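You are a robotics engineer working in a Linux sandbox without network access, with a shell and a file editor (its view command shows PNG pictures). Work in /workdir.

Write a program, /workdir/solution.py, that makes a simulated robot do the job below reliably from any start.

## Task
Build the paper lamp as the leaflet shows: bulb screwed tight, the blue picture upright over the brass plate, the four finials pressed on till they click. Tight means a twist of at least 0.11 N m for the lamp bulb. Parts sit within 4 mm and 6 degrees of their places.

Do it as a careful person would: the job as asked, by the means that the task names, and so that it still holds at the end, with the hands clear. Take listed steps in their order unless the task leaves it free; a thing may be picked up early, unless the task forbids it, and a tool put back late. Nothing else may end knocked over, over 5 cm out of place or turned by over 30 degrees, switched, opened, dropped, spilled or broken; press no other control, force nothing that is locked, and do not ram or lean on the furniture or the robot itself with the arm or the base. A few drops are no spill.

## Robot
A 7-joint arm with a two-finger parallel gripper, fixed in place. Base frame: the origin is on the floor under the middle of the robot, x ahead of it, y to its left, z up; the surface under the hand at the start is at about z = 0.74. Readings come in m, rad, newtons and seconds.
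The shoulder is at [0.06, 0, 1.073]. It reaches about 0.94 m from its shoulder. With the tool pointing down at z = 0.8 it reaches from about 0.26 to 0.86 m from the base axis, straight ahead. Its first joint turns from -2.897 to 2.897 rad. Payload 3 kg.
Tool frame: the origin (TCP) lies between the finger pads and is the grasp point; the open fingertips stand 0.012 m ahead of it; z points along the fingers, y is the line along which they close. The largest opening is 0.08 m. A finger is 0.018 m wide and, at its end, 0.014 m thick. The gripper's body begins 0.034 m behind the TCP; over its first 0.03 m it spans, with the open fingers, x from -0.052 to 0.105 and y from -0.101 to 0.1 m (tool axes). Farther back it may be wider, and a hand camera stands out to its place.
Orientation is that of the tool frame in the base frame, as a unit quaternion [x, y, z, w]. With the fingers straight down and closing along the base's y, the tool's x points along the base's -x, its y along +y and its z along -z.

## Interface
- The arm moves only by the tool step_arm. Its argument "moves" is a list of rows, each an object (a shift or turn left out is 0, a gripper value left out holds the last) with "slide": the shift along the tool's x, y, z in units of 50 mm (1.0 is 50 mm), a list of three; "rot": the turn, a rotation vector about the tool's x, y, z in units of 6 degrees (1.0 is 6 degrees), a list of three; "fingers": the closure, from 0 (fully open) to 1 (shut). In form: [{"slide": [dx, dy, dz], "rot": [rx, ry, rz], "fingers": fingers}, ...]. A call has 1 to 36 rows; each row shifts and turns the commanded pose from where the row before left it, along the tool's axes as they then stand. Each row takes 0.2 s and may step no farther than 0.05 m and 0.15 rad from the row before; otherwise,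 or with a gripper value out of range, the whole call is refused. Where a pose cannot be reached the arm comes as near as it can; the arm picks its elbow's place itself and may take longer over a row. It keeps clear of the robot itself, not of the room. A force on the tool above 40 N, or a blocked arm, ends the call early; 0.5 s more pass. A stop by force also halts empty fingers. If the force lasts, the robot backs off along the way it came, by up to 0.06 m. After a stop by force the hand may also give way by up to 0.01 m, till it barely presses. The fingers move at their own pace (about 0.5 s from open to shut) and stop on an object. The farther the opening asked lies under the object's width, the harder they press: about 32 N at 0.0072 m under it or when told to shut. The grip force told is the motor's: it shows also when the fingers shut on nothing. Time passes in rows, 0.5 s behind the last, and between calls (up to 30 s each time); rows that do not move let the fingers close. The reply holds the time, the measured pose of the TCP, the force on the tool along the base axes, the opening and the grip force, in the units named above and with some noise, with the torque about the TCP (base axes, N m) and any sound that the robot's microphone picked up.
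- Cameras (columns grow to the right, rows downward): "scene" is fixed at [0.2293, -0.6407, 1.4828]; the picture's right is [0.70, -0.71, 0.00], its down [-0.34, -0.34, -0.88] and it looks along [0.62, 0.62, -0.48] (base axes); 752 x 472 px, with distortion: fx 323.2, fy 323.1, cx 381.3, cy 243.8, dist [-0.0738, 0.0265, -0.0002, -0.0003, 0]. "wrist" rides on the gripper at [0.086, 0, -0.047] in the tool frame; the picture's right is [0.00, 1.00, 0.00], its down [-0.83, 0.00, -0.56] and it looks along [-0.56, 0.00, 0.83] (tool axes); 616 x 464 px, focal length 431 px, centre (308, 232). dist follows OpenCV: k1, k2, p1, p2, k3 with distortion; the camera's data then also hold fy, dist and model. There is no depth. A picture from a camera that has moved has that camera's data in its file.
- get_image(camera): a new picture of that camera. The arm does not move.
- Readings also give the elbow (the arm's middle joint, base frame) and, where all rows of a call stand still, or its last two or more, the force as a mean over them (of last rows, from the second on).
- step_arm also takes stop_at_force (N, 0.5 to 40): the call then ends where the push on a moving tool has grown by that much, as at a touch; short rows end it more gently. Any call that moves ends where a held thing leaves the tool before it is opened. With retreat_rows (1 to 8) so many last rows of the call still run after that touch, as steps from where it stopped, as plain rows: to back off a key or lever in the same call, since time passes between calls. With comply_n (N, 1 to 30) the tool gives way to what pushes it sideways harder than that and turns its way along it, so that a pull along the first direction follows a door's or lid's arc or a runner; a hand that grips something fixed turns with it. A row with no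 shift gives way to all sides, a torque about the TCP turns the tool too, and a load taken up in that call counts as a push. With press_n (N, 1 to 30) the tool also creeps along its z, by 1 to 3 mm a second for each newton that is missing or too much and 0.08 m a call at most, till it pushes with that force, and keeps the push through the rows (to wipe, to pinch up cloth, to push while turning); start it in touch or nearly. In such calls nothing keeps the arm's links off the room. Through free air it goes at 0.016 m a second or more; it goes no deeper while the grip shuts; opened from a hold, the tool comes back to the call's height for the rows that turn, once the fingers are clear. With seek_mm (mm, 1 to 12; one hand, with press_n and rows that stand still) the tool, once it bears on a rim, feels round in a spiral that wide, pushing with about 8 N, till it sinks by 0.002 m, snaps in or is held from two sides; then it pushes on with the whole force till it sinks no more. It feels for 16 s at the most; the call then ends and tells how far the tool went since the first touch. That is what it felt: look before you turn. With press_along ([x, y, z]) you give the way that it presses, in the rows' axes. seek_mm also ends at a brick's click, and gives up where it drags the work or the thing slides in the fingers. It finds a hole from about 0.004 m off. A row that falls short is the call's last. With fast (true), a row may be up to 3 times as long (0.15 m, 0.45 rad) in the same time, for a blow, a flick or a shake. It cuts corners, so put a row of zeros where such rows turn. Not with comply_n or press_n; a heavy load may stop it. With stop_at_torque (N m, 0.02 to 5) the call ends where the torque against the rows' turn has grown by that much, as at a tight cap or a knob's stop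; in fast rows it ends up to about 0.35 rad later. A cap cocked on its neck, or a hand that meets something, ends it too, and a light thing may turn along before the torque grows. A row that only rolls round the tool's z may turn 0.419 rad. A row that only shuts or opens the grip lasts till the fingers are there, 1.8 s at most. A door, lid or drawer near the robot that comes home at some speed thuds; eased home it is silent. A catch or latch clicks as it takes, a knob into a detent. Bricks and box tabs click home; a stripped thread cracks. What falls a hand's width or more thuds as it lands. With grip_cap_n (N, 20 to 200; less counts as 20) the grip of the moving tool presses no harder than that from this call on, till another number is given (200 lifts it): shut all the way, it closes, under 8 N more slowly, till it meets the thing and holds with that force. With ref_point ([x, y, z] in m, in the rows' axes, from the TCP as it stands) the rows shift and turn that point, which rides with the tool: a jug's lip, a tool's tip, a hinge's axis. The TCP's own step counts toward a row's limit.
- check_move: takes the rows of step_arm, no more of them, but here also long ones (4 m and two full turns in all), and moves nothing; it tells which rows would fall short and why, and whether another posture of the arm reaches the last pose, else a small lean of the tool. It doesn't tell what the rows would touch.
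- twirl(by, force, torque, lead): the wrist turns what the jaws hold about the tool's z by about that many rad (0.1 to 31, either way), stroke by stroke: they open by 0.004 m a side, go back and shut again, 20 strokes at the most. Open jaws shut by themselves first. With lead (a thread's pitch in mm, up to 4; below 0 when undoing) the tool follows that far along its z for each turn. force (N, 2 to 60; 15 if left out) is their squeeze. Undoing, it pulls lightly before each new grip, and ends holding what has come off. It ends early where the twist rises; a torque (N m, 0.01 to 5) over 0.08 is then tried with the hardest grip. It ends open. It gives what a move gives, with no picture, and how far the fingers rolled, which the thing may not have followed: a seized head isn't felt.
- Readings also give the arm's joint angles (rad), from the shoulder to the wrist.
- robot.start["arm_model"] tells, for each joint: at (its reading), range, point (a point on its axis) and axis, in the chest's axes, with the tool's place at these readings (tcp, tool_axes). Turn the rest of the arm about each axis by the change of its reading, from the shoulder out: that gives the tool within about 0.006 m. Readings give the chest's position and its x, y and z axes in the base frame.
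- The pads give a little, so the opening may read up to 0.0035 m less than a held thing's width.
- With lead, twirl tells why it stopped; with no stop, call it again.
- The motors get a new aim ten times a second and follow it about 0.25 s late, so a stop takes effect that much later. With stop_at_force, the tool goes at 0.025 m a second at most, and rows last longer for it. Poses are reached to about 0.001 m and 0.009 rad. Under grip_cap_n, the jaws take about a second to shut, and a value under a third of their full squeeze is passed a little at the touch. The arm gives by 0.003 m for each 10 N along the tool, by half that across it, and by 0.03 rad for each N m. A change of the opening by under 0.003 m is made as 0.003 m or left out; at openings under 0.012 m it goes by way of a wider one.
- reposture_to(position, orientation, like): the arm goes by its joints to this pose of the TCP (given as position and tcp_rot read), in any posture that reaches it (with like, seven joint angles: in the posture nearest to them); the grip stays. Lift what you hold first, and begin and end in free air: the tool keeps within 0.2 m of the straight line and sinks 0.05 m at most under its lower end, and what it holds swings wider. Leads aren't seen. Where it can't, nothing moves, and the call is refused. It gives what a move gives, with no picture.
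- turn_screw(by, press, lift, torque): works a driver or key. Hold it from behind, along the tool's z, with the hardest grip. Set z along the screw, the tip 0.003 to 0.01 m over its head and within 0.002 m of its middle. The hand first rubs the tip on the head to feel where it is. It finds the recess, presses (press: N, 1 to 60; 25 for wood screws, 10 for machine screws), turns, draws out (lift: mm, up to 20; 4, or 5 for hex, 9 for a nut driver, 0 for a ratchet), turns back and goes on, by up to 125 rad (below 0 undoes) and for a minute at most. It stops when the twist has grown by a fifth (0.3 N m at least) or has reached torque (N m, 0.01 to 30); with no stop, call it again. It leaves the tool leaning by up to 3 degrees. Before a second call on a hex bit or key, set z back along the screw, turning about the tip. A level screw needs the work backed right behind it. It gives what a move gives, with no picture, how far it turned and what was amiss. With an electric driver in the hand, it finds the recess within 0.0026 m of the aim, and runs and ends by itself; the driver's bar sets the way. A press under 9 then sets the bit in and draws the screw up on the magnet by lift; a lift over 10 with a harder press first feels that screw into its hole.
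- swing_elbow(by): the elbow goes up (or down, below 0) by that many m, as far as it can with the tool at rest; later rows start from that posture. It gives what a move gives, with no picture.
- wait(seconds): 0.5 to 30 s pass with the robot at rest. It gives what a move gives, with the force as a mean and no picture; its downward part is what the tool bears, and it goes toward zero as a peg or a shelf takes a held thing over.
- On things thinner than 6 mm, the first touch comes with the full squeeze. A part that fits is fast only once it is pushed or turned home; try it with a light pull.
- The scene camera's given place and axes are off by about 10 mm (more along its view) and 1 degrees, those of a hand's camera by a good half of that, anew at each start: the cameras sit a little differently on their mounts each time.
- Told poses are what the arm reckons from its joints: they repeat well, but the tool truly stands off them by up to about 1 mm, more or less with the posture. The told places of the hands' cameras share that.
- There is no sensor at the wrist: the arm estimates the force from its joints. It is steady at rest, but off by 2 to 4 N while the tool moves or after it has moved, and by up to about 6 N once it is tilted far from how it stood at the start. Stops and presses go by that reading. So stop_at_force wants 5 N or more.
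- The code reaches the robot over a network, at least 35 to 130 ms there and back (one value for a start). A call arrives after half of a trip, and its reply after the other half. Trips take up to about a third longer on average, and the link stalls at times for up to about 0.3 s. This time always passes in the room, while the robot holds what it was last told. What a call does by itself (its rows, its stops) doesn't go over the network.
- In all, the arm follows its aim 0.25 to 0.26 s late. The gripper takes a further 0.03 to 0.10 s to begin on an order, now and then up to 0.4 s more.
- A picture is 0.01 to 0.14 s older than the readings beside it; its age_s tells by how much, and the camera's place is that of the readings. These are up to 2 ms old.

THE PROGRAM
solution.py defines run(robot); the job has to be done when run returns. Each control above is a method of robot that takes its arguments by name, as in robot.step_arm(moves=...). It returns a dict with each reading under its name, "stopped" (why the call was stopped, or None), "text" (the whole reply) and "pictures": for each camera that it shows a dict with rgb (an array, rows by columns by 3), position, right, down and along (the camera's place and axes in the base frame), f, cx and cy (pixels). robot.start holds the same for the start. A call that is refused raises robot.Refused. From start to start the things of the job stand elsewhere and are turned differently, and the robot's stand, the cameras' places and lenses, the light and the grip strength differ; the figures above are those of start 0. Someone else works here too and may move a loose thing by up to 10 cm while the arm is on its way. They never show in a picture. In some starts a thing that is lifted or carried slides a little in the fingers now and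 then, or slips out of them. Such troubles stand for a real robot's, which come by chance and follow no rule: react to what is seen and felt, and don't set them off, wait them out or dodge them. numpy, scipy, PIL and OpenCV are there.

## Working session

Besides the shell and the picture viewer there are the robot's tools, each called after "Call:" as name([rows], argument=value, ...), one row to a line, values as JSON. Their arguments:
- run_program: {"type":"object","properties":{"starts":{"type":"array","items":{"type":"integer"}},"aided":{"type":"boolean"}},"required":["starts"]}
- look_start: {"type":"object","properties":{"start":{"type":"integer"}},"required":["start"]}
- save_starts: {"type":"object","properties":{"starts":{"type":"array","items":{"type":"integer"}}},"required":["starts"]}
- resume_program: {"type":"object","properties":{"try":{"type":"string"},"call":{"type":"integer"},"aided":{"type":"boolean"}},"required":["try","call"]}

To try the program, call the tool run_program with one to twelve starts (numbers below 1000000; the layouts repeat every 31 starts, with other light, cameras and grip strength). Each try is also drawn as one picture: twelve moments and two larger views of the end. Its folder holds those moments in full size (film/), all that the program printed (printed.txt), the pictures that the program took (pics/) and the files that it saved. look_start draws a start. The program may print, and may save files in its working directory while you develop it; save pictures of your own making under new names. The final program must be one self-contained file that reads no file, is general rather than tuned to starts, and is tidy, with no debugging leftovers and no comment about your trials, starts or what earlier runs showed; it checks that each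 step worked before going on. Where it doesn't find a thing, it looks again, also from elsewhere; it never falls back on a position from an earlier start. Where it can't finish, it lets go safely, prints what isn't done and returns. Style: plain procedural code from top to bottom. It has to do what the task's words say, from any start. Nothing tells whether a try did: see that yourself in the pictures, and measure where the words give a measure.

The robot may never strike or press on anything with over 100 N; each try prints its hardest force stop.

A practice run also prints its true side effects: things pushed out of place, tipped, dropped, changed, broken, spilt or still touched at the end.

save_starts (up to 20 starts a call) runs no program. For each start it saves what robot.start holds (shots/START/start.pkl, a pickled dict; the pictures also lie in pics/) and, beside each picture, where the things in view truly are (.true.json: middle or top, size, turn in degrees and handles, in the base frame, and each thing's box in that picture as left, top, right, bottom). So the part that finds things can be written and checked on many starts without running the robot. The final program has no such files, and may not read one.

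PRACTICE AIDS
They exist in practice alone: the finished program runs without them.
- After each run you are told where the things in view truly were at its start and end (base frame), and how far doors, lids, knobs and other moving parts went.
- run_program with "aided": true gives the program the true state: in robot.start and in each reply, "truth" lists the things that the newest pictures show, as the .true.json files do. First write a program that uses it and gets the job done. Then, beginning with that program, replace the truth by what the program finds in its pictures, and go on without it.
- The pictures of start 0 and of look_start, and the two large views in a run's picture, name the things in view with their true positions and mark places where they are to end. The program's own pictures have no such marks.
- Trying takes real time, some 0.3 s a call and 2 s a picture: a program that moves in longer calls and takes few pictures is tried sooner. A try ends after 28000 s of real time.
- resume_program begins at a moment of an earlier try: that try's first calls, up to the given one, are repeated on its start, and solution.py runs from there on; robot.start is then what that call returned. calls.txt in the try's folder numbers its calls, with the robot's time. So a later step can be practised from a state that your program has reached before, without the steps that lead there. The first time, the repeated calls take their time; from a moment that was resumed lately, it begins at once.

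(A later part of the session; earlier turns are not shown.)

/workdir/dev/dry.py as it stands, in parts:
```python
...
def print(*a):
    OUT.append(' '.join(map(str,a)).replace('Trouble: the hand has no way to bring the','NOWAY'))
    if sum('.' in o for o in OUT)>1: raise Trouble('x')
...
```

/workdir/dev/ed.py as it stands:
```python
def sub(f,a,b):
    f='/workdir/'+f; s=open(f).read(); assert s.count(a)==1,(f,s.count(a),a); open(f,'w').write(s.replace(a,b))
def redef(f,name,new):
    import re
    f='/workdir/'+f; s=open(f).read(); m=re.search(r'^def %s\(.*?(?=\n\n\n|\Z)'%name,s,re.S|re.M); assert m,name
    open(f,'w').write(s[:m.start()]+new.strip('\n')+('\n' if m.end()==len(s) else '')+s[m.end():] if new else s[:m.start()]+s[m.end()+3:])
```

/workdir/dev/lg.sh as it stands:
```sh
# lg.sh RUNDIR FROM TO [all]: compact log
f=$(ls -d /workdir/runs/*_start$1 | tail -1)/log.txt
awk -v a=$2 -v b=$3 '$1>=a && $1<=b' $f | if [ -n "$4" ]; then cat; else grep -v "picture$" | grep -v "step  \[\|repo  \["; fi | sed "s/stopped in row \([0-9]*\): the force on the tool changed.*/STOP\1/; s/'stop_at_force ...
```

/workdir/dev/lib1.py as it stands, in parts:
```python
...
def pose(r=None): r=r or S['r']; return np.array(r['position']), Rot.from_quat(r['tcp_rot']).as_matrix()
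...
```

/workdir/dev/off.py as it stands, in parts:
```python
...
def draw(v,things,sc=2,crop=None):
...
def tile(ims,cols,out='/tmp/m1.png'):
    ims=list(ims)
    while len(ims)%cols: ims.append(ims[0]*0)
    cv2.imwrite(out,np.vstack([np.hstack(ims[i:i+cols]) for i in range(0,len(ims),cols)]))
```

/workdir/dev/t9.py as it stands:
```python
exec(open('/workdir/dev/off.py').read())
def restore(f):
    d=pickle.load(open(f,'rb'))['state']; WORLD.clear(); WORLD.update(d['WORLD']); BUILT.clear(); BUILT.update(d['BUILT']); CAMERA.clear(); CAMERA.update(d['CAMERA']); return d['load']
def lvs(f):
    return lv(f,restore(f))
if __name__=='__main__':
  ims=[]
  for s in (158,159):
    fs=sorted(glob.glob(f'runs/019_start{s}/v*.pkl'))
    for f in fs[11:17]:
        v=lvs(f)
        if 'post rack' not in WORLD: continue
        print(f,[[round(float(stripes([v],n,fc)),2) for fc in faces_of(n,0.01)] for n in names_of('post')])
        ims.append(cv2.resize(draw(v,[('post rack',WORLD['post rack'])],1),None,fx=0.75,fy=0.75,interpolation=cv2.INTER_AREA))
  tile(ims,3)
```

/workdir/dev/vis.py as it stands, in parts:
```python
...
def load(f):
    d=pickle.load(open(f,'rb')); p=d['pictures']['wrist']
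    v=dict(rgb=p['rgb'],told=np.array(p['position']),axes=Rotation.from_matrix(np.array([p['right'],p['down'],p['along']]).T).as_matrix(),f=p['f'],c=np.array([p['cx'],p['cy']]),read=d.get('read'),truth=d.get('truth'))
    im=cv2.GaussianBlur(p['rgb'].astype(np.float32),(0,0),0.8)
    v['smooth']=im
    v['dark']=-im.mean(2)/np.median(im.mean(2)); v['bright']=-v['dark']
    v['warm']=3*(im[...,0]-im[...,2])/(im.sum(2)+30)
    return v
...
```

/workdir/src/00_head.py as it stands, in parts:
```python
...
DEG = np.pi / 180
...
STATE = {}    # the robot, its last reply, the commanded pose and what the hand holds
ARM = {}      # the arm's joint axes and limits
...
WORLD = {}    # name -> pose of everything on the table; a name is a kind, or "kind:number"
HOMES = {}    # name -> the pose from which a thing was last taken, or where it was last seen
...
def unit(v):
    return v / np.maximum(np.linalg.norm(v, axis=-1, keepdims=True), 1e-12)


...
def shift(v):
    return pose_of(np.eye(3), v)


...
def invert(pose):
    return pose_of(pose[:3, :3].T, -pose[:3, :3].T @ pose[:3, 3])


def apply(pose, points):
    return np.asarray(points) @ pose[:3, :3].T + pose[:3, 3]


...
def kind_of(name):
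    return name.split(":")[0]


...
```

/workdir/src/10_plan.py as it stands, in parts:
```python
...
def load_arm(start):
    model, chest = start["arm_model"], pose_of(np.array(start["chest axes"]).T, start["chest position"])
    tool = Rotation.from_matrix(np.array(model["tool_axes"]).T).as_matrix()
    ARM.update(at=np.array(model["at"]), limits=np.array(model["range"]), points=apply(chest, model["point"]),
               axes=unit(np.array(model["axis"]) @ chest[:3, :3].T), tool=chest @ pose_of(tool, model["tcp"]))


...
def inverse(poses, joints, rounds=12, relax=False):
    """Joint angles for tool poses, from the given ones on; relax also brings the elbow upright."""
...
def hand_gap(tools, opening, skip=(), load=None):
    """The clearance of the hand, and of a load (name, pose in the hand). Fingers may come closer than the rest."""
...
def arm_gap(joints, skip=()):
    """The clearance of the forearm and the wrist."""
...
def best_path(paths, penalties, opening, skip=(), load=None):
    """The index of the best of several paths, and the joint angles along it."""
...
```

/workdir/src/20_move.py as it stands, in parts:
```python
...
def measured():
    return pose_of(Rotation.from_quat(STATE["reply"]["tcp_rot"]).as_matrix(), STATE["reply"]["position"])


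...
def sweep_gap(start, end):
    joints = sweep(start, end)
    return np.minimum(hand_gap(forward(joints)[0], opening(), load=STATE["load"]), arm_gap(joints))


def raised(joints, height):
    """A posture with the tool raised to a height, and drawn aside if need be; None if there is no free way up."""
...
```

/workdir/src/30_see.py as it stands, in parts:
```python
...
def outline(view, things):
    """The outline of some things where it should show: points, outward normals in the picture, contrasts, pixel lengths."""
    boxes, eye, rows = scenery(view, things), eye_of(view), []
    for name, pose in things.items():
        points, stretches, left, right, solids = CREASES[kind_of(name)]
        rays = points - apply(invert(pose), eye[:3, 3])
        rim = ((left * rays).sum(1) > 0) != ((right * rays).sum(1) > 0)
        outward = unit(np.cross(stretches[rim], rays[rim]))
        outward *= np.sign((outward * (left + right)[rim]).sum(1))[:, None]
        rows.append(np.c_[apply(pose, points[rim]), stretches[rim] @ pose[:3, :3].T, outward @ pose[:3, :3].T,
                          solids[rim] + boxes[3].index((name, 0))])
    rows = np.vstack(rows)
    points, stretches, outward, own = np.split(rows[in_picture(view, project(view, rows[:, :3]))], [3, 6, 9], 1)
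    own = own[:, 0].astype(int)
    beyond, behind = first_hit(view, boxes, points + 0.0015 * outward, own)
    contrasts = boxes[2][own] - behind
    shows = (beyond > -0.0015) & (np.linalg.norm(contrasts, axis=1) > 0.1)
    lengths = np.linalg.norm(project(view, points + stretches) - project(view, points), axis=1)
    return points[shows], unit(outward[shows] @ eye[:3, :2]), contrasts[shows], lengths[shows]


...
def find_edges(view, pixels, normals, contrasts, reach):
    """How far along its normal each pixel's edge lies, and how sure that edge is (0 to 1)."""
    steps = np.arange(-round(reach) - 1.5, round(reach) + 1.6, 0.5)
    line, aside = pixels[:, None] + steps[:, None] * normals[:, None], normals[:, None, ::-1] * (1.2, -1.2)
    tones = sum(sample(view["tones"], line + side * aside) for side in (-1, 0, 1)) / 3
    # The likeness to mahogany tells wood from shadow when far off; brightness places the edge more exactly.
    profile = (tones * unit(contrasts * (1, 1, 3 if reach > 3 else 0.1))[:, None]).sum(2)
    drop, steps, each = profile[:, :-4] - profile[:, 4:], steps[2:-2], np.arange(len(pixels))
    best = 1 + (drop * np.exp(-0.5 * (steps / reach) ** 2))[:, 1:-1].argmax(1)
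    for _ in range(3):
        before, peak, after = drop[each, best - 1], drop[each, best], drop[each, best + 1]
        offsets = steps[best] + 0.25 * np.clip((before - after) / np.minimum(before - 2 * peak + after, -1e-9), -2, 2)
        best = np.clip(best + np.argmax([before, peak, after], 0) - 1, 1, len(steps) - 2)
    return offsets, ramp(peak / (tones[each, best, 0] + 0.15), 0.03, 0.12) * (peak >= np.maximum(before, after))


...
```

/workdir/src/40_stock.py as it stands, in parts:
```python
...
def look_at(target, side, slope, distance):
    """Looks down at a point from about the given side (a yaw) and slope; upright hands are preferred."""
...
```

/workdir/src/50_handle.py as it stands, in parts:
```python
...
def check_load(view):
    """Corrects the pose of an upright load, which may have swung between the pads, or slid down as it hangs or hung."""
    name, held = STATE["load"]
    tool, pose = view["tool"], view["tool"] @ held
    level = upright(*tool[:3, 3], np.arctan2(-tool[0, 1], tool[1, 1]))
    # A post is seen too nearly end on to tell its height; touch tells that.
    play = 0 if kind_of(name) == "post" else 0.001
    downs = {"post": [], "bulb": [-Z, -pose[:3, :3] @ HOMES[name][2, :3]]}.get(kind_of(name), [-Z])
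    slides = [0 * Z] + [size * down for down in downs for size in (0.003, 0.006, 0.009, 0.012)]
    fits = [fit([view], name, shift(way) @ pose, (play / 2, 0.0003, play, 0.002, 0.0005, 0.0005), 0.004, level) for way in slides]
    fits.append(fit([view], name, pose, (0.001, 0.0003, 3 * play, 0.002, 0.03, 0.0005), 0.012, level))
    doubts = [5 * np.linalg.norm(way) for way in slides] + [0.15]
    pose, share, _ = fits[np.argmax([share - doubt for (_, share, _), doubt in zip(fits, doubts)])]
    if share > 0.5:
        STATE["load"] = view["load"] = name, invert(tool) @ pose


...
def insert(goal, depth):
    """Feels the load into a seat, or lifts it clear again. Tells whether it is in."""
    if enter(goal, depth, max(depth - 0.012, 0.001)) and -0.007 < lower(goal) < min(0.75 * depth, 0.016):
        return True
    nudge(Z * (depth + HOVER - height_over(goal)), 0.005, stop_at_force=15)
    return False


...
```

View /tmp/m2.png

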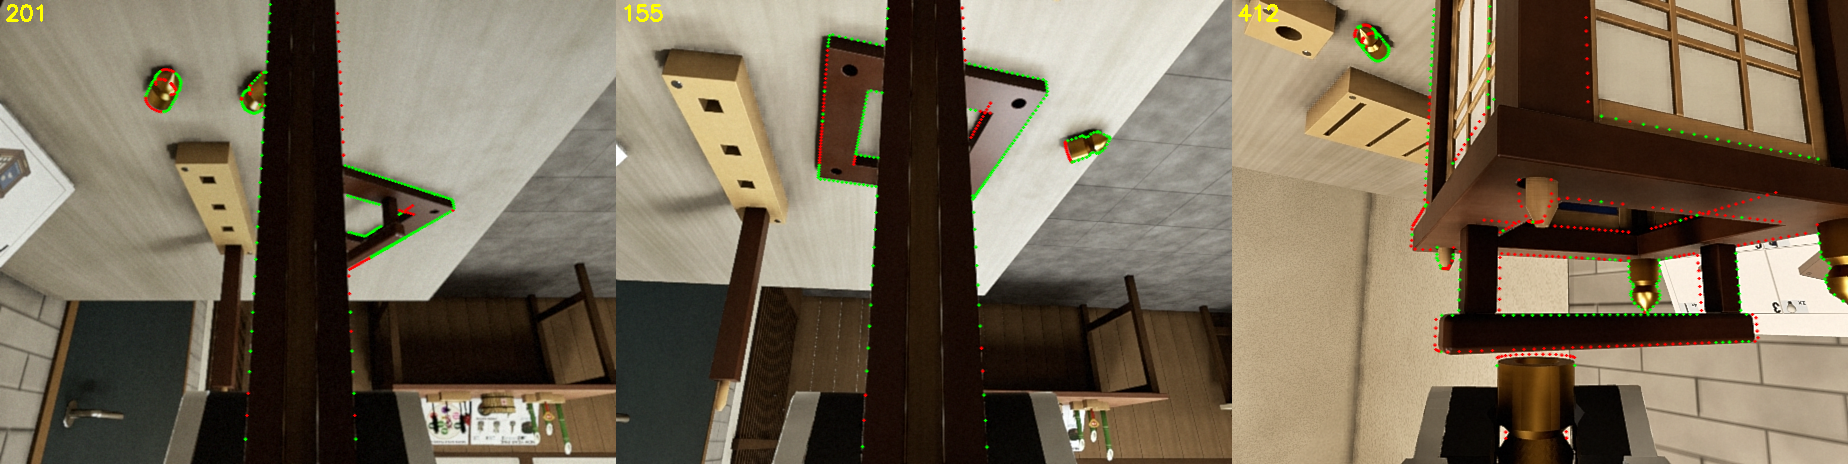

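```bash
cd /workdir; cat > dev/t10.py <<'E'
__name__='x'
exec(open('/workdir/dev/t9.py').read())
d='runs/024_start185'
s=pickle.load(open(d+'/stock.pk','rb')); load_arm(s['start'])
v=lvs(d+'/v412.pkl'); j=np.array(STATE['reply']['joint angles']); print(j, ARM['limits'].T)
tool=measured(); t2=shift(Z*(0.9633-tool[2,3]))@tool@shift(-Z*0.06); print(t2[:3,3])
j2,e=inverse(t2[None],j[None],20); print(j2,e)
n=STATE['load'][0]; STATE['load']=None; WORLD[n]=shift(Z*(0.9633-tool[2,3]))@tool@v['load'][1]
STATE['reply']=dict(STATE['reply'],grip_width=0.034)
print('hand gap',hand_gap(t2[None],0.034),arm_gap(j2))
for h in (0.86,0.92,0.98,1.04,1.1,1.16,1.22): print(h,raised(j2[0],h))
tools=[]
def lf(tools,pen=0):
    i,jj=best_path([[t] for t in tools],pen,0.034); print('target',jj[0],tools[i][:3,3])
    for h in (0,1.1,1.16,1.22):
        a=raised(j2[0],h); b=raised(jj[0],h)
        if a is not None and b is not None: print(h,sweep_gap(a,b).min())
    return []
look_from=lf
look_at(apply(WORLD["base"], Z*0.1),np.pi,62*DEG,0.36)
E
python3 dev/t10.py; cat dev/slip.py; python3 dev/slip.py 'runs/024*'
```

```text
[ 2.176  1.044 -1.587  2.374  0.417  0.7    1.143] [[-2.8623 -1.7279 -2.8623  0.1047 -2.8623 -0.576  -3.6477]
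 [ 2.8623  1.7279  2.8623  3.0369  2.8623  3.1241  2.0769]]
[0.4975 0.261  1.0057]
[[ 2.2698  1.0728 -1.5972  2.3698  0.4197  0.7753  1.2   ]] [0.]
hand gap [0.05] [0.05]
0.86 [ 2.2698  1.0728 -1.5972  2.3698  0.4197  0.7753  1.2   ]
0.92 [ 2.2698  1.0728 -1.5972  2.3698  0.4197  0.7753  1.2   ]
0.98 [ 2.2698  1.0728 -1.5972  2.3698  0.4197  0.7753  1.2   ]
1.04 [ 2.2965  1.0665 -1.6757  2.3465  0.3862  0.8338  1.1732]
1.1 [ 2.326   1.0514 -1.7991  2.2851  0.3258  0.9361  1.1298]
1.16 [ 2.3371  1.0239 -1.9025  2.1983  0.2622  1.0376  1.0934]
1.22 [ 2.335   0.9782 -1.9842  2.0865  0.195   1.1392  1.0656]
target [ 0.3773 -0.1249  0.0002  2.0283  0.043   1.3392  0.3662] [0.5213 0.1913 1.1348]
0 -0.04640446158616038
1.1 -0.11426100008794948
1.16 -0.11101783514395253
1.22 -0.032946311013620805
exec(open('/workdir/dev/off.py').read())
np.set_printoptions(precision=1)
KIND={'paper lamp base':'base','lamp post':'post','white lattice panel':'panel','blue picture panel':'panel','lamp top frame':'frame','lamp bulb':'bulb','brass finial':'finial'}
MID={'base':-0.006,'post':0.0835,'panel':0.079,'frame':0.029,'bulb':0.033,'finial':0.016}
first=True
for d in sorted(glob.glob(sys.argv[1])):
    out=[];last=None
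    for f in sorted(glob.glob(d+'/v*.pkl')):
        r=pickle.load(open(f,'rb')); ld=r['state']['load']
        if not ld: last=None; continue
        T=r['truth']; T=T['things'] if isinstance(T,dict) else T; k=kind_of(ld[0]); T=[t for t in T if KIND.get(t['name'])==k]
        
        if not T: continue
        tool=camera_pose(r['pictures']['wrist'])@invert(r['state']['CAMERA']['mount'])
        if last is None or nm!=ld[0]: nm=ld[0]; last=ld[1]; out.append('| '+ld[0][:2]); ref=None
        m=apply(tool@last,Z*MID[k]); t=min(T,key=lambda t:np.linalg.norm(m-t['centre']))
        e=(apply(invert(tool),t['centre'])-apply(last,Z*MID[k]))*1000
        out.append('%.0f,%.0f,%.0f'%tuple(e) if np.abs(e).max()>2 else '.')
    print(d[-3:],' '.join(out).replace('-0,','0,'))
179 | bu . | po . | po . | po . | po . | pa . | pa . | pa . | pa . | fr . | fi . | fi . | fi . | fi .
180 | bu -2,2,1 | po 0,3,0 | po 0,2,0 | po . | po . | pa . | pa . | pa . | pa . | fr . | fi . | fi . | fi -2,2,0 | fi .
181 | bu . | po . | po . | po . | po . | pa . | pa . | pa . | pa -1,0,4 | fr . | fi . | fi . | fi . | fi . | fi .
182 | bu -2,2,-0 | po . | po . | po . | po . | pa . | pa . | pa . | pa . | fr . | fi . | fi -2,1,-0 | fi -1,1,-2 | fi . | fi -2,1,-2
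183 | bu 2,-1,-0 | po . | po 2,-1,0 | po . | po . | pa . | pa . | pa . | pa . | fr . | fi . | fi . | fi . | fi .
184 | bu . . | bu . .
185 | bu . | po . | po . | po . | po . | pa 2,-2,1 | pa . | pa . | pa . | fr -2,-1,-0 | fi . | fi . | fi .
186 | bu . | po . | po . | po . | po 0,1,2 | pa . | pa . | pa . | pa . | fr . | fi . | fi . | fi . | fi .
189 | bu . | po . | po . | po . . | po . . | po 2,0,-1 2,0,-1 | po 2,0,-1 . | po . 2,0,-1 | po 2,0,-1
190 | bu . | po . | po . | po . . | po . 2,-1,-0 | po . . | po . 2,-1,-0 | po . . | po .
192 
196 | bu . | po . | po . | po . | po . | pa . | pa . | pa . | pa 0,0,9 | fr . | fi . | fi . | fi . | fi .
```

```bash
cd /workdir; ls runs | sed 's/_start.*//' | sort | uniq -c | tail -8 | tr '\n' ' '; cat > dev/ev2.py <<'E'
# check_load on logged hover pictures, as logged and with made-up slides
__name__='x'
exec(open('/workdir/dev/t9.py').read())
np.set_printoptions(precision=1)
KIND={'paper lamp base':'base','lamp post':'post','white lattice panel':'panel','blue picture panel':'panel','lamp top frame':'frame','lamp bulb':'bulb','brass finial':'finial'}
MID={'base':-0.006,'post':0.0835,'panel':0.079,'frame':0.029,'bulb':0.033,'finial':0.016}
def hovers(pats,kind):
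    for d in sorted(sum([glob.glob(p) for p in pats],[])):
        last=None
        for f in sorted(glob.glob(d+'/v*.pkl')):
            r=pickle.load(open(f,'rb')); ld=r['state']['load']
            if not ld: last=None; continue
            if last is not None and last[0]==ld[0]: continue
            last=ld
            if kind_of(ld[0])!=kind or 'HOMES' not in r['state'] or 'truth' not in r: continue
            T=r['truth']; T=T['things'] if isinstance(T,dict) else T; T=[t for t in T if KIND.get(t['name'])==kind]
            if T: yield f,r['state']['HOMES'],T
kind=sys.argv[1]; E=[]
for f,homes,T in hovers(['runs/02[3-9]*','runs/0[3-9]*'],kind):
    HOMES.update(homes); v=lvs(f); name,held=v['load']; tool=v['tool']; pose=tool@held
    if pose[2,2]<0.95: continue
    m=apply(pose,Z*MID[kind]); t=np.array(min(T,key=lambda t:np.linalg.norm(m-t['centre']))['centre'])
    out=[]
    downs=[0*Z,-Z*0.005,-Z*0.008]+([-pose[:3,:3]@HOMES[name][2,:3]*s for s in (0.005,0.008)] if kind in('bulb','finial') else [])
    for d in downs:
        STATE['load']=v['load']=(name,invert(tool)@shift(-d)@pose); check_load(v)
        e=(apply(tool@STATE['load'][1],Z*MID[kind])-m)*1000; out.append((np.linalg.norm(e[:2]),e[2]))
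    tr=(t-m)*1000; E.append(out); o=np.array(out)
    if np.abs(o).max()>2.5 or len(sys.argv)>2: print(f[5:],'true',tr,'lean %.0f'%(np.arccos(-tool[2,2])/DEG),' '.join('%.1f/%.1f'%x for x in out))
E=np.abs(E); print(len(E),'median',np.median(E,0).ravel(),'over 2.5',(E>2.5).sum(0).ravel())
E
python3 dev/ev2.py bulb; python3 dev/ev2.py finial
```

```text
      1 017       1 018      10 019      12 020       1 021       1 022       1 023      12 024 024_start184/v078.pkl true [-0.2 -1.2 -0.2] lean 45 11.6/-2.4 0.0/5.0 0.0/8.0 3.9/-1.0 3.9/-1.0
024_start184/v141.pkl true [ 0.3 -0.9 -0.5] lean 45 11.6/-2.6 0.0/5.0 0.0/8.0 4.8/1.3 7.7/2.1
12 median [0.2 0.3 0.2 1.3 0.2 1.3 0.7 1.  0.7 1. ] over 2.5 [2 1 0 2 0 2 2 0 2 0]
024_start179/v362.pkl true [1.2 1.2 0.6] lean 45 0.1/0.5 0.1/1.1 0.1/1.1 5.0/0.1 8.0/-0.2
024_start179/v389.pkl true [0.9 0.6 0.4] lean 90 0.2/0.4 0.2/1.1 0.2/1.1 5.0/0.0 8.0/0.0
024_start179/v446.pkl true [1.2 0.4 1.6] lean 90 0.3/0.8 0.4/-0.2 0.4/-0.2 5.0/-0.0 8.0/-0.0
024_start179/v474.pkl true [1.  1.4 0.6] lean 90 0.0/0.2 0.8/2.1 0.8/2.1 4.6/-4.3 7.9/-9.0
024_start180/v306.pkl true [-1.4 -1.6  1.3] lean 90 0.4/0.9 0.6/2.9 0.6/2.9 5.1/-5.6 8.0/-0.0
024_start180/v335.pkl true [ 0.1 -0.4  2.3] lean 45 0.1/1.9 0.0/2.2 0.0/2.2 5.0/1.3 8.0/0.9
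024_start180/v379.pkl true [-0.8 -1.6 -2.4] lean 90 0.3/-0.9 0.1/-1.3 0.1/-1.3 5.0/0.0 8.0/0.0
024_start180/v422.pkl true [-1.7 -0.6  1.2] lean 90 0.3/0.8 0.7/2.8 0.7/2.8 4.5/-4.2 8.0/0.0
024_start181/v344.pkl true [-0.1 -0.   0.1] lean 90 0.1/0.1 0.3/0.9 0.3/0.9 3.8/4.9 8.0/0.0
024_start181/v427.pkl true [-0.1 -0.7  0.7] lean 75 0.1/-0.0 0.4/1.3 0.4/1.3 5.0/-0.0 8.0/-0.0
024_start181/v453.pkl true [-0.4  0.5  0.9] lean 90 0.1/0.1 0.4/0.9 0.4/0.9 3.6/4.8 8.0/-0.0
024_start181/v516.pkl true [-0.1 -0.6 -0.8] lean 60 0.3/0.0 0.0/2.1 0.0/2.1 5.0/0.0 8.0/0.0
024_start182/v389.pkl true [-0.8 -1.3 -0.7] lean 90 0.1/-0.4 0.4/0.4 0.4/0.4 5.0/0.0 8.0/0.0
024_start182/v438.pkl true [-0.3 -2.2 -0.7] lean 90 0.1/-0.5 0.5/0.4 0.5/0.4 5.0/0.0 8.0/0.0
024_start182/v475.pkl true [-1.5 -0.7 -1.9] lean 90 0.4/-1.3 0.7/-0.5 0.7/-0.5 4.8/0.5 8.0/-0.0
024_start182/v508.pkl true [-1.3 -1.5  2.1] lean 75 0.2/1.3 0.5/2.2 0.5/2.2 4.7/-1.4 8.0/-0.0
024_start183/v303.pkl true [ 1.1 -2.  -0.4] lean 60 0.1/0.8 0.1/1.1 0.1/1.1 4.9/-0.7 8.0/0.0
024_start183/v331.pkl true [ 0.9 -1.9  1.5] lean 105 0.1/0.2 0.2/-0.2 0.2/-0.2 5.0/0.0 7.5/4.9
024_start183/v362.pkl true [ 0.4 -1.2 -1.4] lean 60 0.2/-0.5 0.2/-0.1 0.2/-0.1 4.8/-1.7 7.8/-2.6
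024_start183/v388.pkl true [ 1.  -0.9  1.4] lean 105 0.2/0.7 0.1/1.3 0.1/1.3 5.0/-0.0 8.0/-0.0
024_start185/v351.pkl true [-0.   0.8  1. ] lean 90 0.1/0.1 0.0/5.0 0.0/8.0 5.0/0.0 8.0/0.0
024_start185/v378.pkl true [ 1.2 -0.1  1.1] lean 90 0.0/-0.0 0.2/-0.4 0.2/-0.4 5.0/-0.0 8.0/-0.0
024_start185/v412.pkl true [ 0.7 -0.5  0.5] lean 45 0.0/-2.1 0.1/0.8 0.1/0.8 5.0/0.3 8.0/-0.0
024_start186/v377.pkl true [-0.8 -1.2 -0.3] lean 90 0.2/0.3 0.3/0.9 0.3/0.9 5.0/0.0 8.0/0.0
024_start186/v404.pkl true [-1.3  0.2  0.7] lean 75 0.1/0.1 0.4/0.5 0.4/0.5 5.0/-3.1 7.8/-4.6
024_start186/v469.pkl true [ 1.2 -0.6 -1.5] lean 75 0.2/-0.6 0.5/0.7 0.5/0.7 5.0/-0.0 8.0/-0.0
024_start186/v500.pkl true [-1.4 -0.6 -1.5] lean 90 0.3/-0.8 0.1/-1.1 0.1/-1.1 5.0/-0.0 8.0/-0.0
024_start196/v310.pkl true [ 0.4 -0.8  1.3] lean 90 0.0/-0.0 0.3/0.6 0.3/0.6 5.0/-0.0 8.0/-0.0
024_start196/v343.pkl true [-0.4  0.1  1. ] lean 90 0.0/0.4 0.3/1.1 0.3/1.1 5.0/-0.0 8.0/-0.0
024_start196/v374.pkl true [1.7 0.3 1.2] lean 105 0.1/0.7 0.1/1.2 0.1/1.2 5.0/0.0 8.0/0.0
024_start196/v425.pkl true [ 0.7 -1.1  0.5] lean 90 0.2/0.4 0.7/2.3 0.7/2.3 5.0/0.0 8.0/0.0
33 median [0.1 0.5 0.3 1.1 0.3 1.1 5.  0.  8.  0. ] over 2.5 [ 0  0  0  3  0  3 31  6 31  4]
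```

```bash
cd /workdir; cp -r src src_024; python3 - <<'E'
import sys; sys.path.insert(0,'/workdir/dev')
from ed import *
sub('src/30_see.py','''    shows = (beyond > -0.0015) & (np.linalg.norm(contrasts, axis=1) > 0.1)
''','''    shows = (beyond > -0.0015) & (np.linalg.norm(contrasts, axis=1) > 0.1)
    if view["load"] and view["load"][0] in things:
        contrasts[np.isinf(beyond)] = 0
''')
sub('src/30_see.py','''    profile = (tones * unit(contrasts * (1, 1, 3 if reach > 3 else 0.1))[:, None]).sum(2)
    drop, steps, each = profile[:, :-4] - profile[:, 4:], steps[2:-2], np.arange(len(pixels))
''','''    weights, drops = (1, 1, 3 if reach > 3 else 0.1), tones[:, :-4] - tones[:, 4:]
    drop = np.where(contrasts.any(1)[:, None], (drops * unit(contrasts * weights)[:, None]).sum(2), np.linalg.norm(drops[..., :2], axis=2))
    steps, each = steps[2:-2], np.arange(len(pixels))
''')
sub('src/50_handle.py','''downs = {"post": [], "bulb": [-Z, -pose[:3, :3] @ HOMES[name][2, :3]]}.get(kind_of(name), [-Z])''','''downs = [] if kind_of(name) == "post" else [-Z] if HOMES[name][2, 2] > 0.9 else [-Z, -pose[:3, :3] @ HOMES[name][2, :3]]''')
E
python3 dev/ev2.py bulb; python3 dev/ev2.py finial
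```

```text
12 median [0.2 0.3 0.3 0.8 0.3 0.8 0.7 0.9 0.7 0.9] over 2.5 [0 0 0 0 0 0 0 0 0 0]
024_start179/v362.pkl true [1.2 1.2 0.6] lean 45 6.0/1.2 9.1/1.8 0.0/0.8 6.9/1.3 4.0/1.0
024_start180/v335.pkl true [ 0.1 -0.4  2.3] lean 45 0.0/2.5 0.0/2.5 0.0/2.5 5.0/1.4 5.0/1.4
024_start180/v422.pkl true [-1.7 -0.6  1.2] lean 90 0.2/0.8 0.7/2.7 0.7/2.7 0.4/1.5 0.4/1.5
024_start181/v516.pkl true [-0.1 -0.6 -0.8] lean 60 2.8/1.6 0.0/4.7 0.0/4.7 3.8/1.9 3.8/1.9
024_start183/v362.pkl true [ 0.4 -1.2 -1.4] lean 60 2.9/0.6 0.2/-0.1 0.2/-0.1 1.0/0.1 1.0/0.1
024_start185/v412.pkl true [ 0.7 -0.5  0.5] lean 45 0.0/-2.1 6.1/1.5 0.1/0.8 4.0/1.0 4.0/1.0
024_start196/v374.pkl true [1.7 0.3 1.2] lean 105 2.9/-0.8 0.1/1.2 0.1/1.2 3.8/-1.3 3.8/-1.3
33 median [0.2 0.6 0.3 1.1 0.2 0.9 0.9 1.1 0.9 1. ] over 2.5 [4 1 2 3 0 3 5 0 5 0]
```

```bash
cd /workdir; cat > dev/t11.py <<'E'
__name__='x'
exec(open('/workdir/dev/t9.py').read())
ims=[]
for a in sys.argv[1:]:
    s,n=a.split(':'); f=sorted(glob.glob(f'runs/*_start{s}'))[-1]+f'/v{n}.pkl'
    v=lvs(f); HOMES.update(pickle.load(open(f,'rb'))['state']['HOMES']); name,held=v['load']
    ims.append(draw(v,[(name,v['tool']@held)],2)[560:,400:832]); 
    _f=fit; R=[]
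    def fit(*a,**k):
        r=_f(*a,**k); R.append((round(float(r[1]),2),int(r[2]))); return r
    check_load(v); fit=_f; print(a,R)
    ims.append(draw(v,[(name,v['tool']@v['load'][1])],2)[560:,400:832])
tile(ims,4)
E
python3 dev/t11.py 179:362 181:516 183:362 185:412 196:374 180:335
```

```text
179:362 [(0.79, 61), (0.81, 63), (0.46, 55), (0.42, 51), (0.33, 55), (0.94, 73), (0.97, 74), (0.93, 70), (0.67, 54), (0.78, 61)]
181:516 [(0.81, 64), (0.48, 53), (0.65, 83), (0.69, 89), (0.39, 63), (0.93, 79), (0.8, 65), (0.43, 48), (0.41, 46), (0.87, 39)]
183:362 [(0.8, 71), (0.75, 72), (0.71, 85), (0.57, 101), (0.58, 102), (0.83, 73), (0.74, 64), (0.67, 61), (0.54, 84), (0.81, 71)]
185:412 [(0.31, 23), (0.65, 60), (0.61, 56), (0.51, 79), (0.51, 79), (0.6, 46), (0.65, 49), (0.64, 58), (0.54, 49), (0.65, 60)]
196:374 [(0.61, 56), (0.26, 21), (0.2, 16), (0.31, 26), (0.29, 21), (0.81, 63), (0.76, 60), (0.01, 0), (0.26, 40), (0.69, 63)]
180:335 [(0.77, 44), (0.25, 23), (0.39, 49), (0.44, 54), (0.47, 63), (0.63, 41), (0.6, 39), (0.17, 13), (0.62, 56), (0.95, 55)]
```

View /tmp/m1.png

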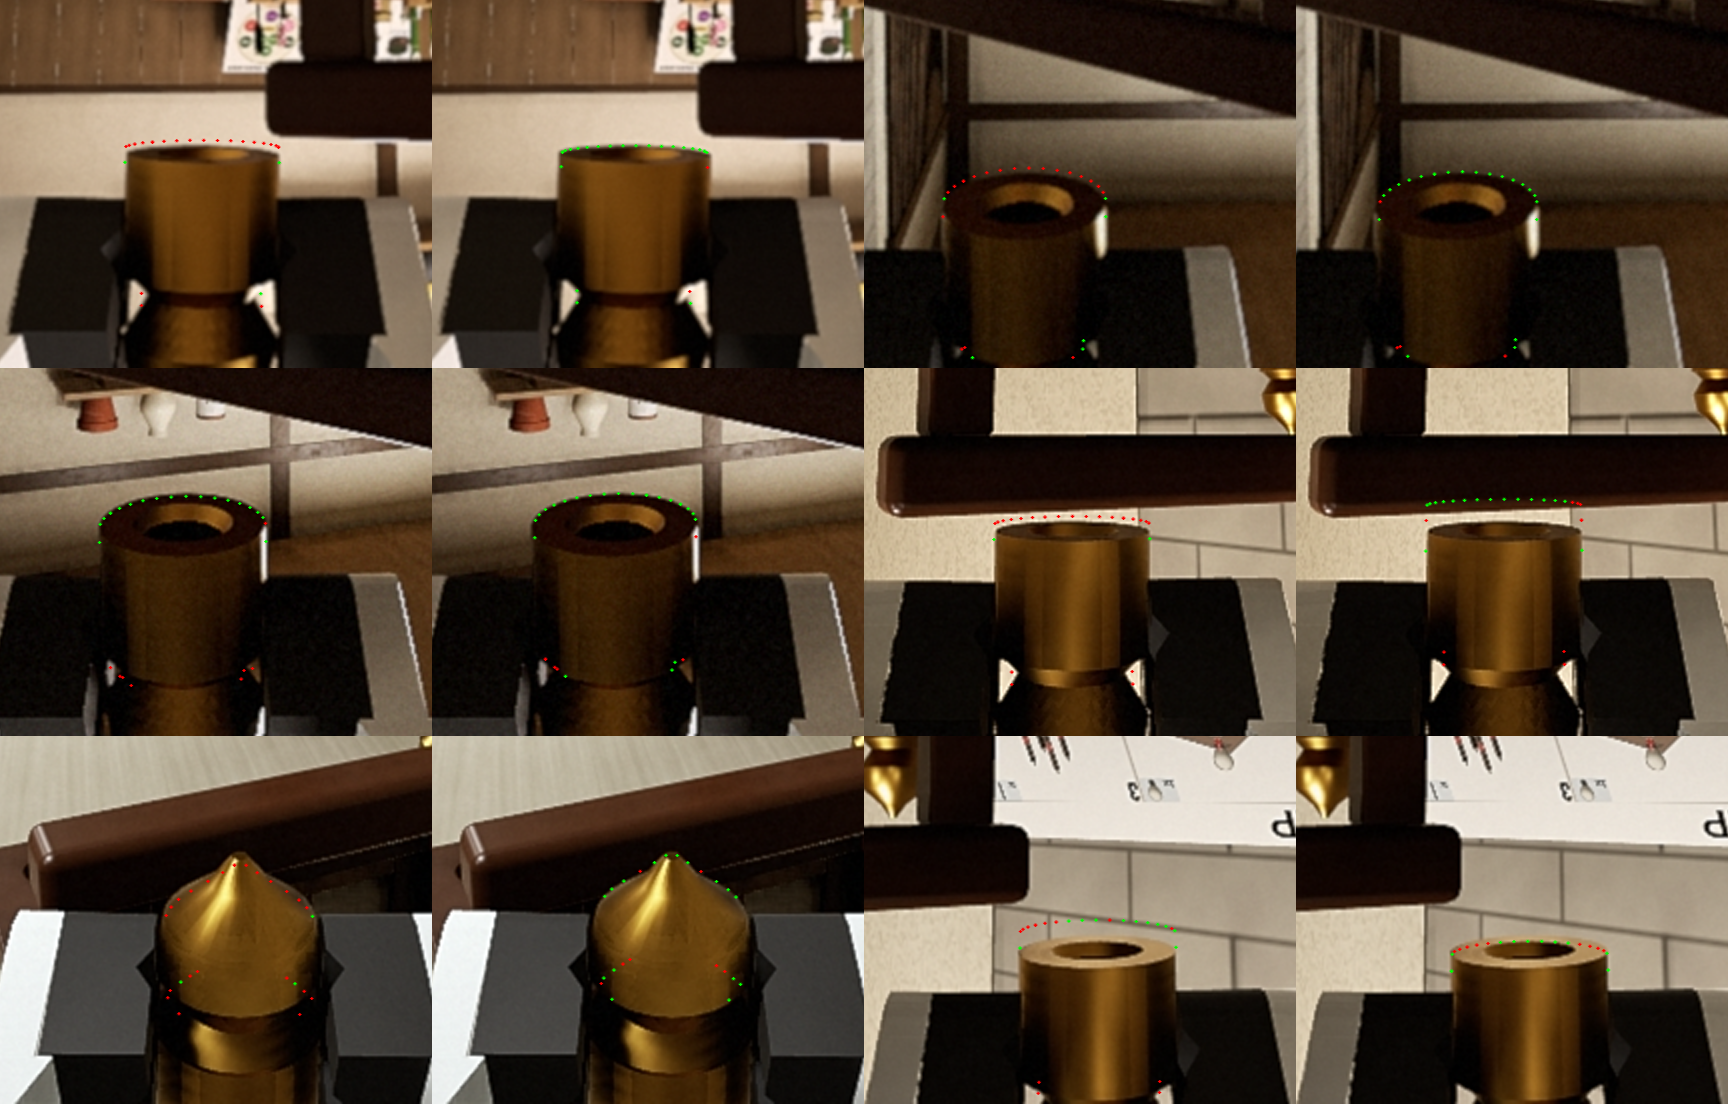

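```bash
cd /workdir; python3 dev/slip.py 'runs/020*' 2>&1 | sed 's/| .. \. \. //g; s/| .. \. //g' | cut -c1-260; grep -h -B3 "slipped" runs/02[04]*/log.txt | grep -v picture | cut -c1-130; cat runs/024_start179/printed.txt; ls runs/024_start179 | grep -v pkl
```

```text
167 | po 1,2,-1 . | pa -3,1,0 . -32,0,-14 -35,1,-18 | pa 1,1,9 2,1,9 .
168 -3,0,-3 -2,0,-4 -11,0,-1 -5,0,-1 -5,0,5 .
169 | pa 3,-1,0 2,1,4 | pa 2,-1,0 2,1,5 5,1,4 6,1,4 | pa -2,0,-21 -2,1,-21 -1,1,-22 -1,1,-21
170 2,-2,-0 . | po 0,-2,-0 . 1,-1,-3 1,-1,-4
171 | pa 3,-1,-0 . | pa 2,-1,0 . | pa 2,-1,-1 3,0,-0 .
172 
173 .
174 | bu -2,1,-0 . | po 0,-1,-2 1,0,-2 | fi -3,1,0 . -2,0,-3 -1,1,-3 .
175 2,1,-2 | pa -1,3,1 . | pa 2,0,1 . | pa 2,0,-0 2,1,1 2,2,-0 3,2,-1
176 
177 | pa -2,0,-0 . 0,0,8 | fi -2,0,-2 . | fi -2,0,-1 . | fi -3,0,-1 -3,-1,0
178 | bu -3,1,-1 -2,2,-1 | po -2,1,-1 . | po 0,0,-2 . | po -2,1,-3 . -2,2,-3 -2,0,-3 -1,0,-3 -1,0,-3 -1,1,-3 .
 134.1   #73 step  [770.2 196.1 828.6] F [ -0.   0. -13.] g 31.9 
 136.4 PUT DOWN [710.45 166.02 773.02]
 136.4   #74 repo  [717.2 168.7 838. ] F [-0.  1. -1.] g 0.0 ['stopped: the held thing left the tool; the commanded pose is now th
 138.1 PRINT Trouble: the base slipped out of the fingers.
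--
 158.4   #91 step {'stop_at_force': 10} [633.2 147.2 758.6] F [-1.  0. -0.] g 55.5 
 160.6   #92 step  [633.1 147.2 758.5] F [-2.  0.  0.] g 36.2 
 162.0   #93 step  [632.5 146.8 798.3] F [-0. -0. -0.] g 0.0 ['stopped in row 5: the held thing left the tool; the commanded pose 
 163.6 PRINT Trouble: the bulb slipped out of the fingers.
--
 368.5   #184 step {'stop_at_force': 10} [701.  465.4 918. ] F [ 0.  0. -0.] g 35.7 
 370.6   #185 step  [700.9 465.4 917.8] F [0. 0. 0.] g 19.8 
 371.6   #186 step  [700.5 465.6 958.1] F [ 0.  1. -1.] g 7.0 
 373.4 PRINT Trouble: the post slipped out of the fingers.
--
 741.0   #386 step  [474.2  66.2 756.3] F [ 1. -1.  1.] g 16.9 
 742.0   #387 step  [473.7  67.  795.8] F [ 1. -2. -2.] g 0.0 ['stopped in row 5: the held thing left the tool; the commanded pose
 743.9   #388 step  [473.7  66.9 795.7] F [ 1. -2. -2.] g 34.1 
 744.9 PRINT Trouble: the finial slipped out of the fingers.
--
 876.0   #474 step  [613.  128.3 756. ] F [-0. -0. -1.] g 16.9 
 877.0   #475 step  [612.4 128.6 794.5] F [ 1.  0. -2.] g 0.0 ['stopped in row 5: the held thing left the tool; the commanded pose
 878.5   #476 step  [612.6 128.7 794.6] F [ 1.  1. -2.] g 34.1 
 879.5 PRINT Trouble: the finial slipped out of the fingers.
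--
 282.9   #125 step  [700.4 264.2 919. ] F [-0. -0.  0.] g 19.4 
 284.1   #126 step  [700.5 264.7 958.6] F [-1.  0. -1.] g 6.8 
 285.6   #127 step  [700.5 264.7 958.8] F [-1. -0.  0.] g 36.0 
 286.6 PRINT Trouble: the post slipped out of the fingers.
--
 783.1   #429 step  [452.4 198.  793.8] F [-2. -2.  1.] g 16.9 
 784.6   #430 step  [452.2 197.9 940.2] F [-0. -1.  0.] g 0.0 ['heard: thud', 'stopped in row 4: the held thing left the tool; the
 786.7   #431 step  [452.4 197.9 940.5] F [-0. -1.  0.] g 33.8 
 787.7 PRINT Trouble: the finial slipped out of the fingers.
54 Trouble: the bulb is not to be seen.
774 Trouble: the finial is not where it should be.
911 Not seen in place: ['post:0', 'panel:0', 'panel:3']
calls.txt
film
film.png
log.txt
pics
printed.txt
solution.py
stock.pk
```

```bash
cd /workdir; python3 - <<'E'
import sys; sys.path.insert(0,'/workdir/dev')
from ed import *
sub('src/50_handle.py','''downs = [] if kind_of(name) == "post" else [-Z] if HOMES[name][2, 2] > 0.9 else [-Z, -pose[:3, :3] @ HOMES[name][2, :3]]''','''downs = {"post": [], "bulb": [-Z, -pose[:3, :3] @ HOMES[name][2, :3]]}.get(kind_of(name), [-Z])''')
sub('dev/ev2.py',"if kind in('bulb','finial') else []","if kind in('bulb',) else []")
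E
for k in finial panel frame; do python3 dev/ev2.py $k; done; python3 dev/ev2.py post | tail -1; bash dev/lg.sh 186 283 345 | cut -c1-140;  bash dev/lg.sh 179 40 56 | cut -c1-200; bash dev/lg.sh 179 765 830 | cut -c1-160
```

```text
024_start180/v335.pkl true [ 0.1 -0.4  2.3] lean 45 0.0/2.5 0.0/2.5 0.0/2.5
024_start180/v422.pkl true [-1.7 -0.6  1.2] lean 90 0.2/0.8 0.7/2.7 0.7/2.7
024_start181/v516.pkl true [-0.1 -0.6 -0.8] lean 60 0.1/0.5 0.0/4.7 0.0/4.7
33 median [0.1 0.5 0.2 0.9 0.2 0.9] over 2.5 [0 1 0 3 0 3]
024_start180/v234.pkl true [ 0.8 -0.8  0.1] lean 0 0.1/-2.7 0.1/1.6 0.1/1.6
024_start182/v304.pkl true [-0.4 -0.3  0.1] lean 0 0.2/-0.0 0.3/4.5 0.3/4.5
024_start185/v227.pkl true [ 2.3 -1.6 -0.6] lean 0 0.2/-5.8 0.2/-6.8 0.2/-1.4
024_start186/v258.pkl true [ 0.3  1.2 -0.1] lean 0 0.1/-0.2 0.1/4.5 0.1/4.5
024_start186/v327.pkl true [-1.7  1.3  0.2] lean 0 0.2/-0.1 0.2/4.6 0.2/4.6
024_start196/v192.pkl true [-0.2 -0.2 -0.5] lean 0 0.1/-0.2 0.3/4.3 0.3/4.3
024_start196/v261.pkl true [ 0.2 -0.  -8.9] lean 0 0.2/-9.4 0.3/-7.5 0.1/-4.2
32 median [0.2 0.3 0.3 1.5 0.3 1.5] over 2.5 [0 3 0 6 0 5]
8 median [0.7 0.6 0.7 0.5 0.6 0.5] over 2.5 [0 0 0 0 0 0]
48 median [0.2 0.  0.2 5.  0.2 8. ] over 2.5 [ 0  0  0 48  0 48]
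 286.6 PRINT Trouble: the post slipped out of the fingers.
 311.0 follow base True [(0.82, 1968)] 
 311.0 follow frame True [(0.92, 2574)] 
 311.0 follow finial:0 True [(0.98, 360)] 
 311.0 follow finial:1 True [(0.97, 240)] 
 311.0 follow finial:2 True [(0.99, 230)] 
 311.0 follow finial:3 True [(0.96, 266)] 
 318.1 follow post:2 True [(0.98, 246)] e-t [-0.53 -0.56 0.45] dyaw -0.2 tilt 0.0 true 0
 318.1 TAKE post:2 at [699.47 264.44 763.95] lean 0 w 0.036000000000000004
 325.2 follow post:2 True [(0.82, 228)] e-t [ 0.85 -0.61 0.45] dyaw -0.2 tilt 0.0 true 0
 326.3 #157 step {saf: 10} [701.2 265.2 918.3] F [1. 0. 1.] g 36.0 
 338.9 load post:2 [(0.78, 215), (0.77, 214)] change [-0. 0.15 0. ] [-0.03 0. 0. ] e-t [0.94 1.04 0.3 ] dyaw -0.4 tilt 0.1 true 0
 338.9 follow base True [(0.89, 891)] e-t [ 0.16 0.17 -0.02] dyaw 0.3 tilt 0.0 true 0
 338.9 #165 step {saf: 8} [663.4 -74.3 959.3] F [ 1. -1. -2.] g 19.4 
 343.5 #169 step {saf: 5} [664.5 -74.8 931.6] F [ 1. -0. -2.] g 19.4 
 54.5 search leaflet True [(0.71, 3410), (0.47, 1904), (0.46, 2019)] [837.94 213.27 740.02]
 54.5 search frame True [(0.81, 1687), (0.77, 1618)] [522.06 572.37 740.01]
 54.5 search panel rack True [(0.71, 2907), (0.42, 1605), (0.37, 1691)] [ 640.02 -120.31 768. ]
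 54.5 search post rack True [(0.9, 5138)] [700.02 439.67 764. ]
 54.5 search block True [(0.86, 648)] [479.88 -0.28 764. ]
 54.5 search bulb False [(0.62, 147), (0.58, 130), (0.56, 120)] 
 54.5 PRINT Trouble: the bulb is not to be seen.
 773.9 follow finial:2 False [(0.08, 16)] e-t [-56.6 -47.59 -0. ] dyaw -99.6 tilt 90.0 true 90
 773.9 PRINT Trouble: the finial is not where it should be.
 797.7 follow base True [(0.71, 3545)] 
 797.7 follow finial:0 True [(0.95, 200)] 
 804.5 follow finial:2 False [(0.0, 0)] e-t [-56.6 -47.59 -0. ] dyaw -99.6 tilt 90.0 true 90
 804.5 search finial:2 True [(0.95, 316), (0.95, 315), (0.95, 315)] [480.67 128.08 749. ]
 804.5 TAKE finial:2 at [480.67 128.08 749. ] lean 0 w 0.034
 815.4 follow finial:2 True [(0.85, 158)] e-t [-0.35 -1.75 -0. ] dyaw -92.4 tilt 90.0 true 90
 816.4 #439 step {saf: 10} [492.8 130.1 753.9] F [-2. 1. 1.] g 34.0 
```

```bash
cd /workdir; bash dev/lg.sh 179 54 130 all | grep -n "bulb" | cut -c1-200; grep -h "search bulb\|follow bulb" runs/024*/log.txt | cut -c1-120 | awk '{$1="";print}' | sort | uniq | head -50; ls runs/024_start179/v0*.pkl | head -14 | tr '\n' ' '
```

```text
7: 54.5 search bulb False [(0.62, 147), (0.58, 130), (0.56, 120)] 
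8: 54.5 PRINT Trouble: the bulb is not to be seen.
 follow bulb False [(0.44, 77)] est-true [ 5.73 -0.92 -10.8 ] dyaw -164.5 tilt est 0.0 true 0
 follow bulb False [(0.45, 78)] est-true [ 6.36 -0.84 -10.8 ] dyaw -164.9 tilt est 0.0 true 0
 follow bulb False [(0.45, 78)] est-true [ 6.37 -0.78 -10.8 ] dyaw -164.7 tilt est 0.0 true 0
 follow bulb False [(0.46, 77)] est-true [ 6.19 -0.43 -10.8 ] dyaw -164.6 tilt est 0.0 true 0
 follow bulb True [(0.68, 76)] est-true [ 6.36 -0.84 -10.8 ] dyaw -164.9 tilt est 0.0 true 0
 follow bulb True [(0.71, 73)] est-true [ 5.73 -0.92 -10.8 ] dyaw -164.5 tilt est 0.0 true 0
 follow bulb True [(0.72, 74)] est-true [ 6.19 -0.43 -10.8 ] dyaw -164.6 tilt est 0.0 true 0
 follow bulb True [(0.72, 74)] est-true [ 6.37 -0.78 -10.8 ] dyaw -164.7 tilt est 0.0 true 0
 follow bulb True [(0.74, 285)]
 follow bulb True [(0.75, 222)]
 follow bulb True [(0.76, 142)] est-true [ 0.88 -0.76 0.38] dyaw -138.4 tilt est 75.0 true 75
 follow bulb True [(0.76, 145)] est-true [-1.17 0.92 0.38] dyaw -134.3 tilt est 75.0 true 75
 follow bulb True [(0.76, 249)]
 follow bulb True [(0.76, 257)]
 follow bulb True [(0.77, 229)]
 follow bulb True [(0.78, 251)] est-true [1.05 2.08 0.37] dyaw -135.9 tilt est 75.0 true 75
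 follow bulb True [(0.82, 242)] est-true [0.92 0.4 0.37] dyaw -132.7 tilt est 75.0 true 75
 follow bulb True [(0.82, 244)] est-true [ 0.63 -0.11 -0.63] dyaw -132.5 tilt est 75.0 true 75
 follow bulb True [(0.82, 268)] est-true [0.23 1.39 0.37] dyaw -130.3 tilt est 75.0 true 75
 follow bulb True [(0.83, 245)] est-true [ 0.79 0.11 -0.63] dyaw -133.1 tilt est 75.0 true 75
 follow bulb True [(0.87, 211)]
 follow bulb True [(0.92, 217)] est-true [0.82 1.85 0.37] dyaw -133.7 tilt est 75.0 true 75
 follow bulb True [(1.0, 210)] est-true [-0.61 -0.11 0.38] dyaw -133.2 tilt est 75.0 true 75
 follow bulb True [(1.0, 210)] est-true [2.51 0.88 0.37] dyaw -132.9 tilt est 75.0 true 75
 follow bulb True [(1.0, 212)] est-true [-0.16 1.93 0.38] dyaw -133.3 tilt est 75.0 true 75
 follow bulb True [(1.0, 213)] est-true [-1.23 -0.27 0.37] dyaw -133.0 tilt est 75.0 true 75
 follow bulb True [(1.0, 216)] est-true [-0.19 1.3 0.38] dyaw -134.1 tilt est 75.0 true 75
 follow bulb True [(1.0, 217)] est-true [-1.71 0.2 0.38] dyaw -133.3 tilt est 75.0 true 75
 follow bulb True [(1.0, 220)] est-true [ 0.03 -0. 0.37] dyaw -133.0 tilt est 75.0 true 75
 follow bulb True [(1.0, 223)] est-true [-1.13 0.56 0.38] dyaw -134.6 tilt est 75.0 true 75
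 follow bulb True [(1.0, 227)] est-true [ 0.2 -0.02 0.37] dyaw -133.7 tilt est 75.0 true 75
 search bulb False [(0.62, 147), (0.58, 130), (0.56, 120)]
 search bulb True [(0.66, 607), (0.66, 607), (0.66, 605)] [522.46 73.62 746.83]
 search bulb True [(0.77, 909), (0.72, 859), (0.72, 857)] [582.71 1.56 746.83]
 search bulb True [(0.78, 318), (0.78, 318), (0.77, 324)] [ 679.43 -293.18 746.83]
 search bulb True [(0.79, 26), (0.78, 285), (0.76, 145)] [ 527.26 -186.73 746.84]
 search bulb True [(0.79, 770), (0.69, 686), (0.68, 685)] [662.21 -32.5 746.83]
 search bulb True [(0.81, 571), (0.81, 567), (0.79, 40)] [ 515.28 -258.82 746.84]
 search bulb True [(0.82, 1071), (0.59, 752), (0.55, 729)] [634.64 32.06 746.82]
 search bulb True [(0.85, 756), (0.85, 755), (0.7, 580)] [829.3 71.71 746.84]
 search bulb True [(0.85, 783), (0.39, 442), (0.34, 377)] [514.1 78.62 746.83]
 search bulb True [(0.92, 825), (0.92, 823), (0.76, 638)] [443.48 -13.59 746.83]
 search bulb True [(0.93, 493), (0.9, 477), (0.75, 403)] [432.81 7.16 746.83]
 search bulb True [(1.0, 12), (1.0, 12), (1.0, 12)] [ 522.1 -180.11 746.84]
runs/024_start179/v004.pkl runs/024_start179/v007.pkl runs/024_start179/v010.pkl runs/024_start179/v013.pkl runs/024_start179/v016.pkl runs/024_start179/v019.pkl runs/024_start179/v022.pkl runs/024_start179/v025.pkl runs/024_start179/v028.pkl runs/024_start179/v031.pkl runs/024_start179/v034.pkl runs/024_start179/v037.pkl runs/024_start179/v041.pkl runs/024_start179/v044.pkl 
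```

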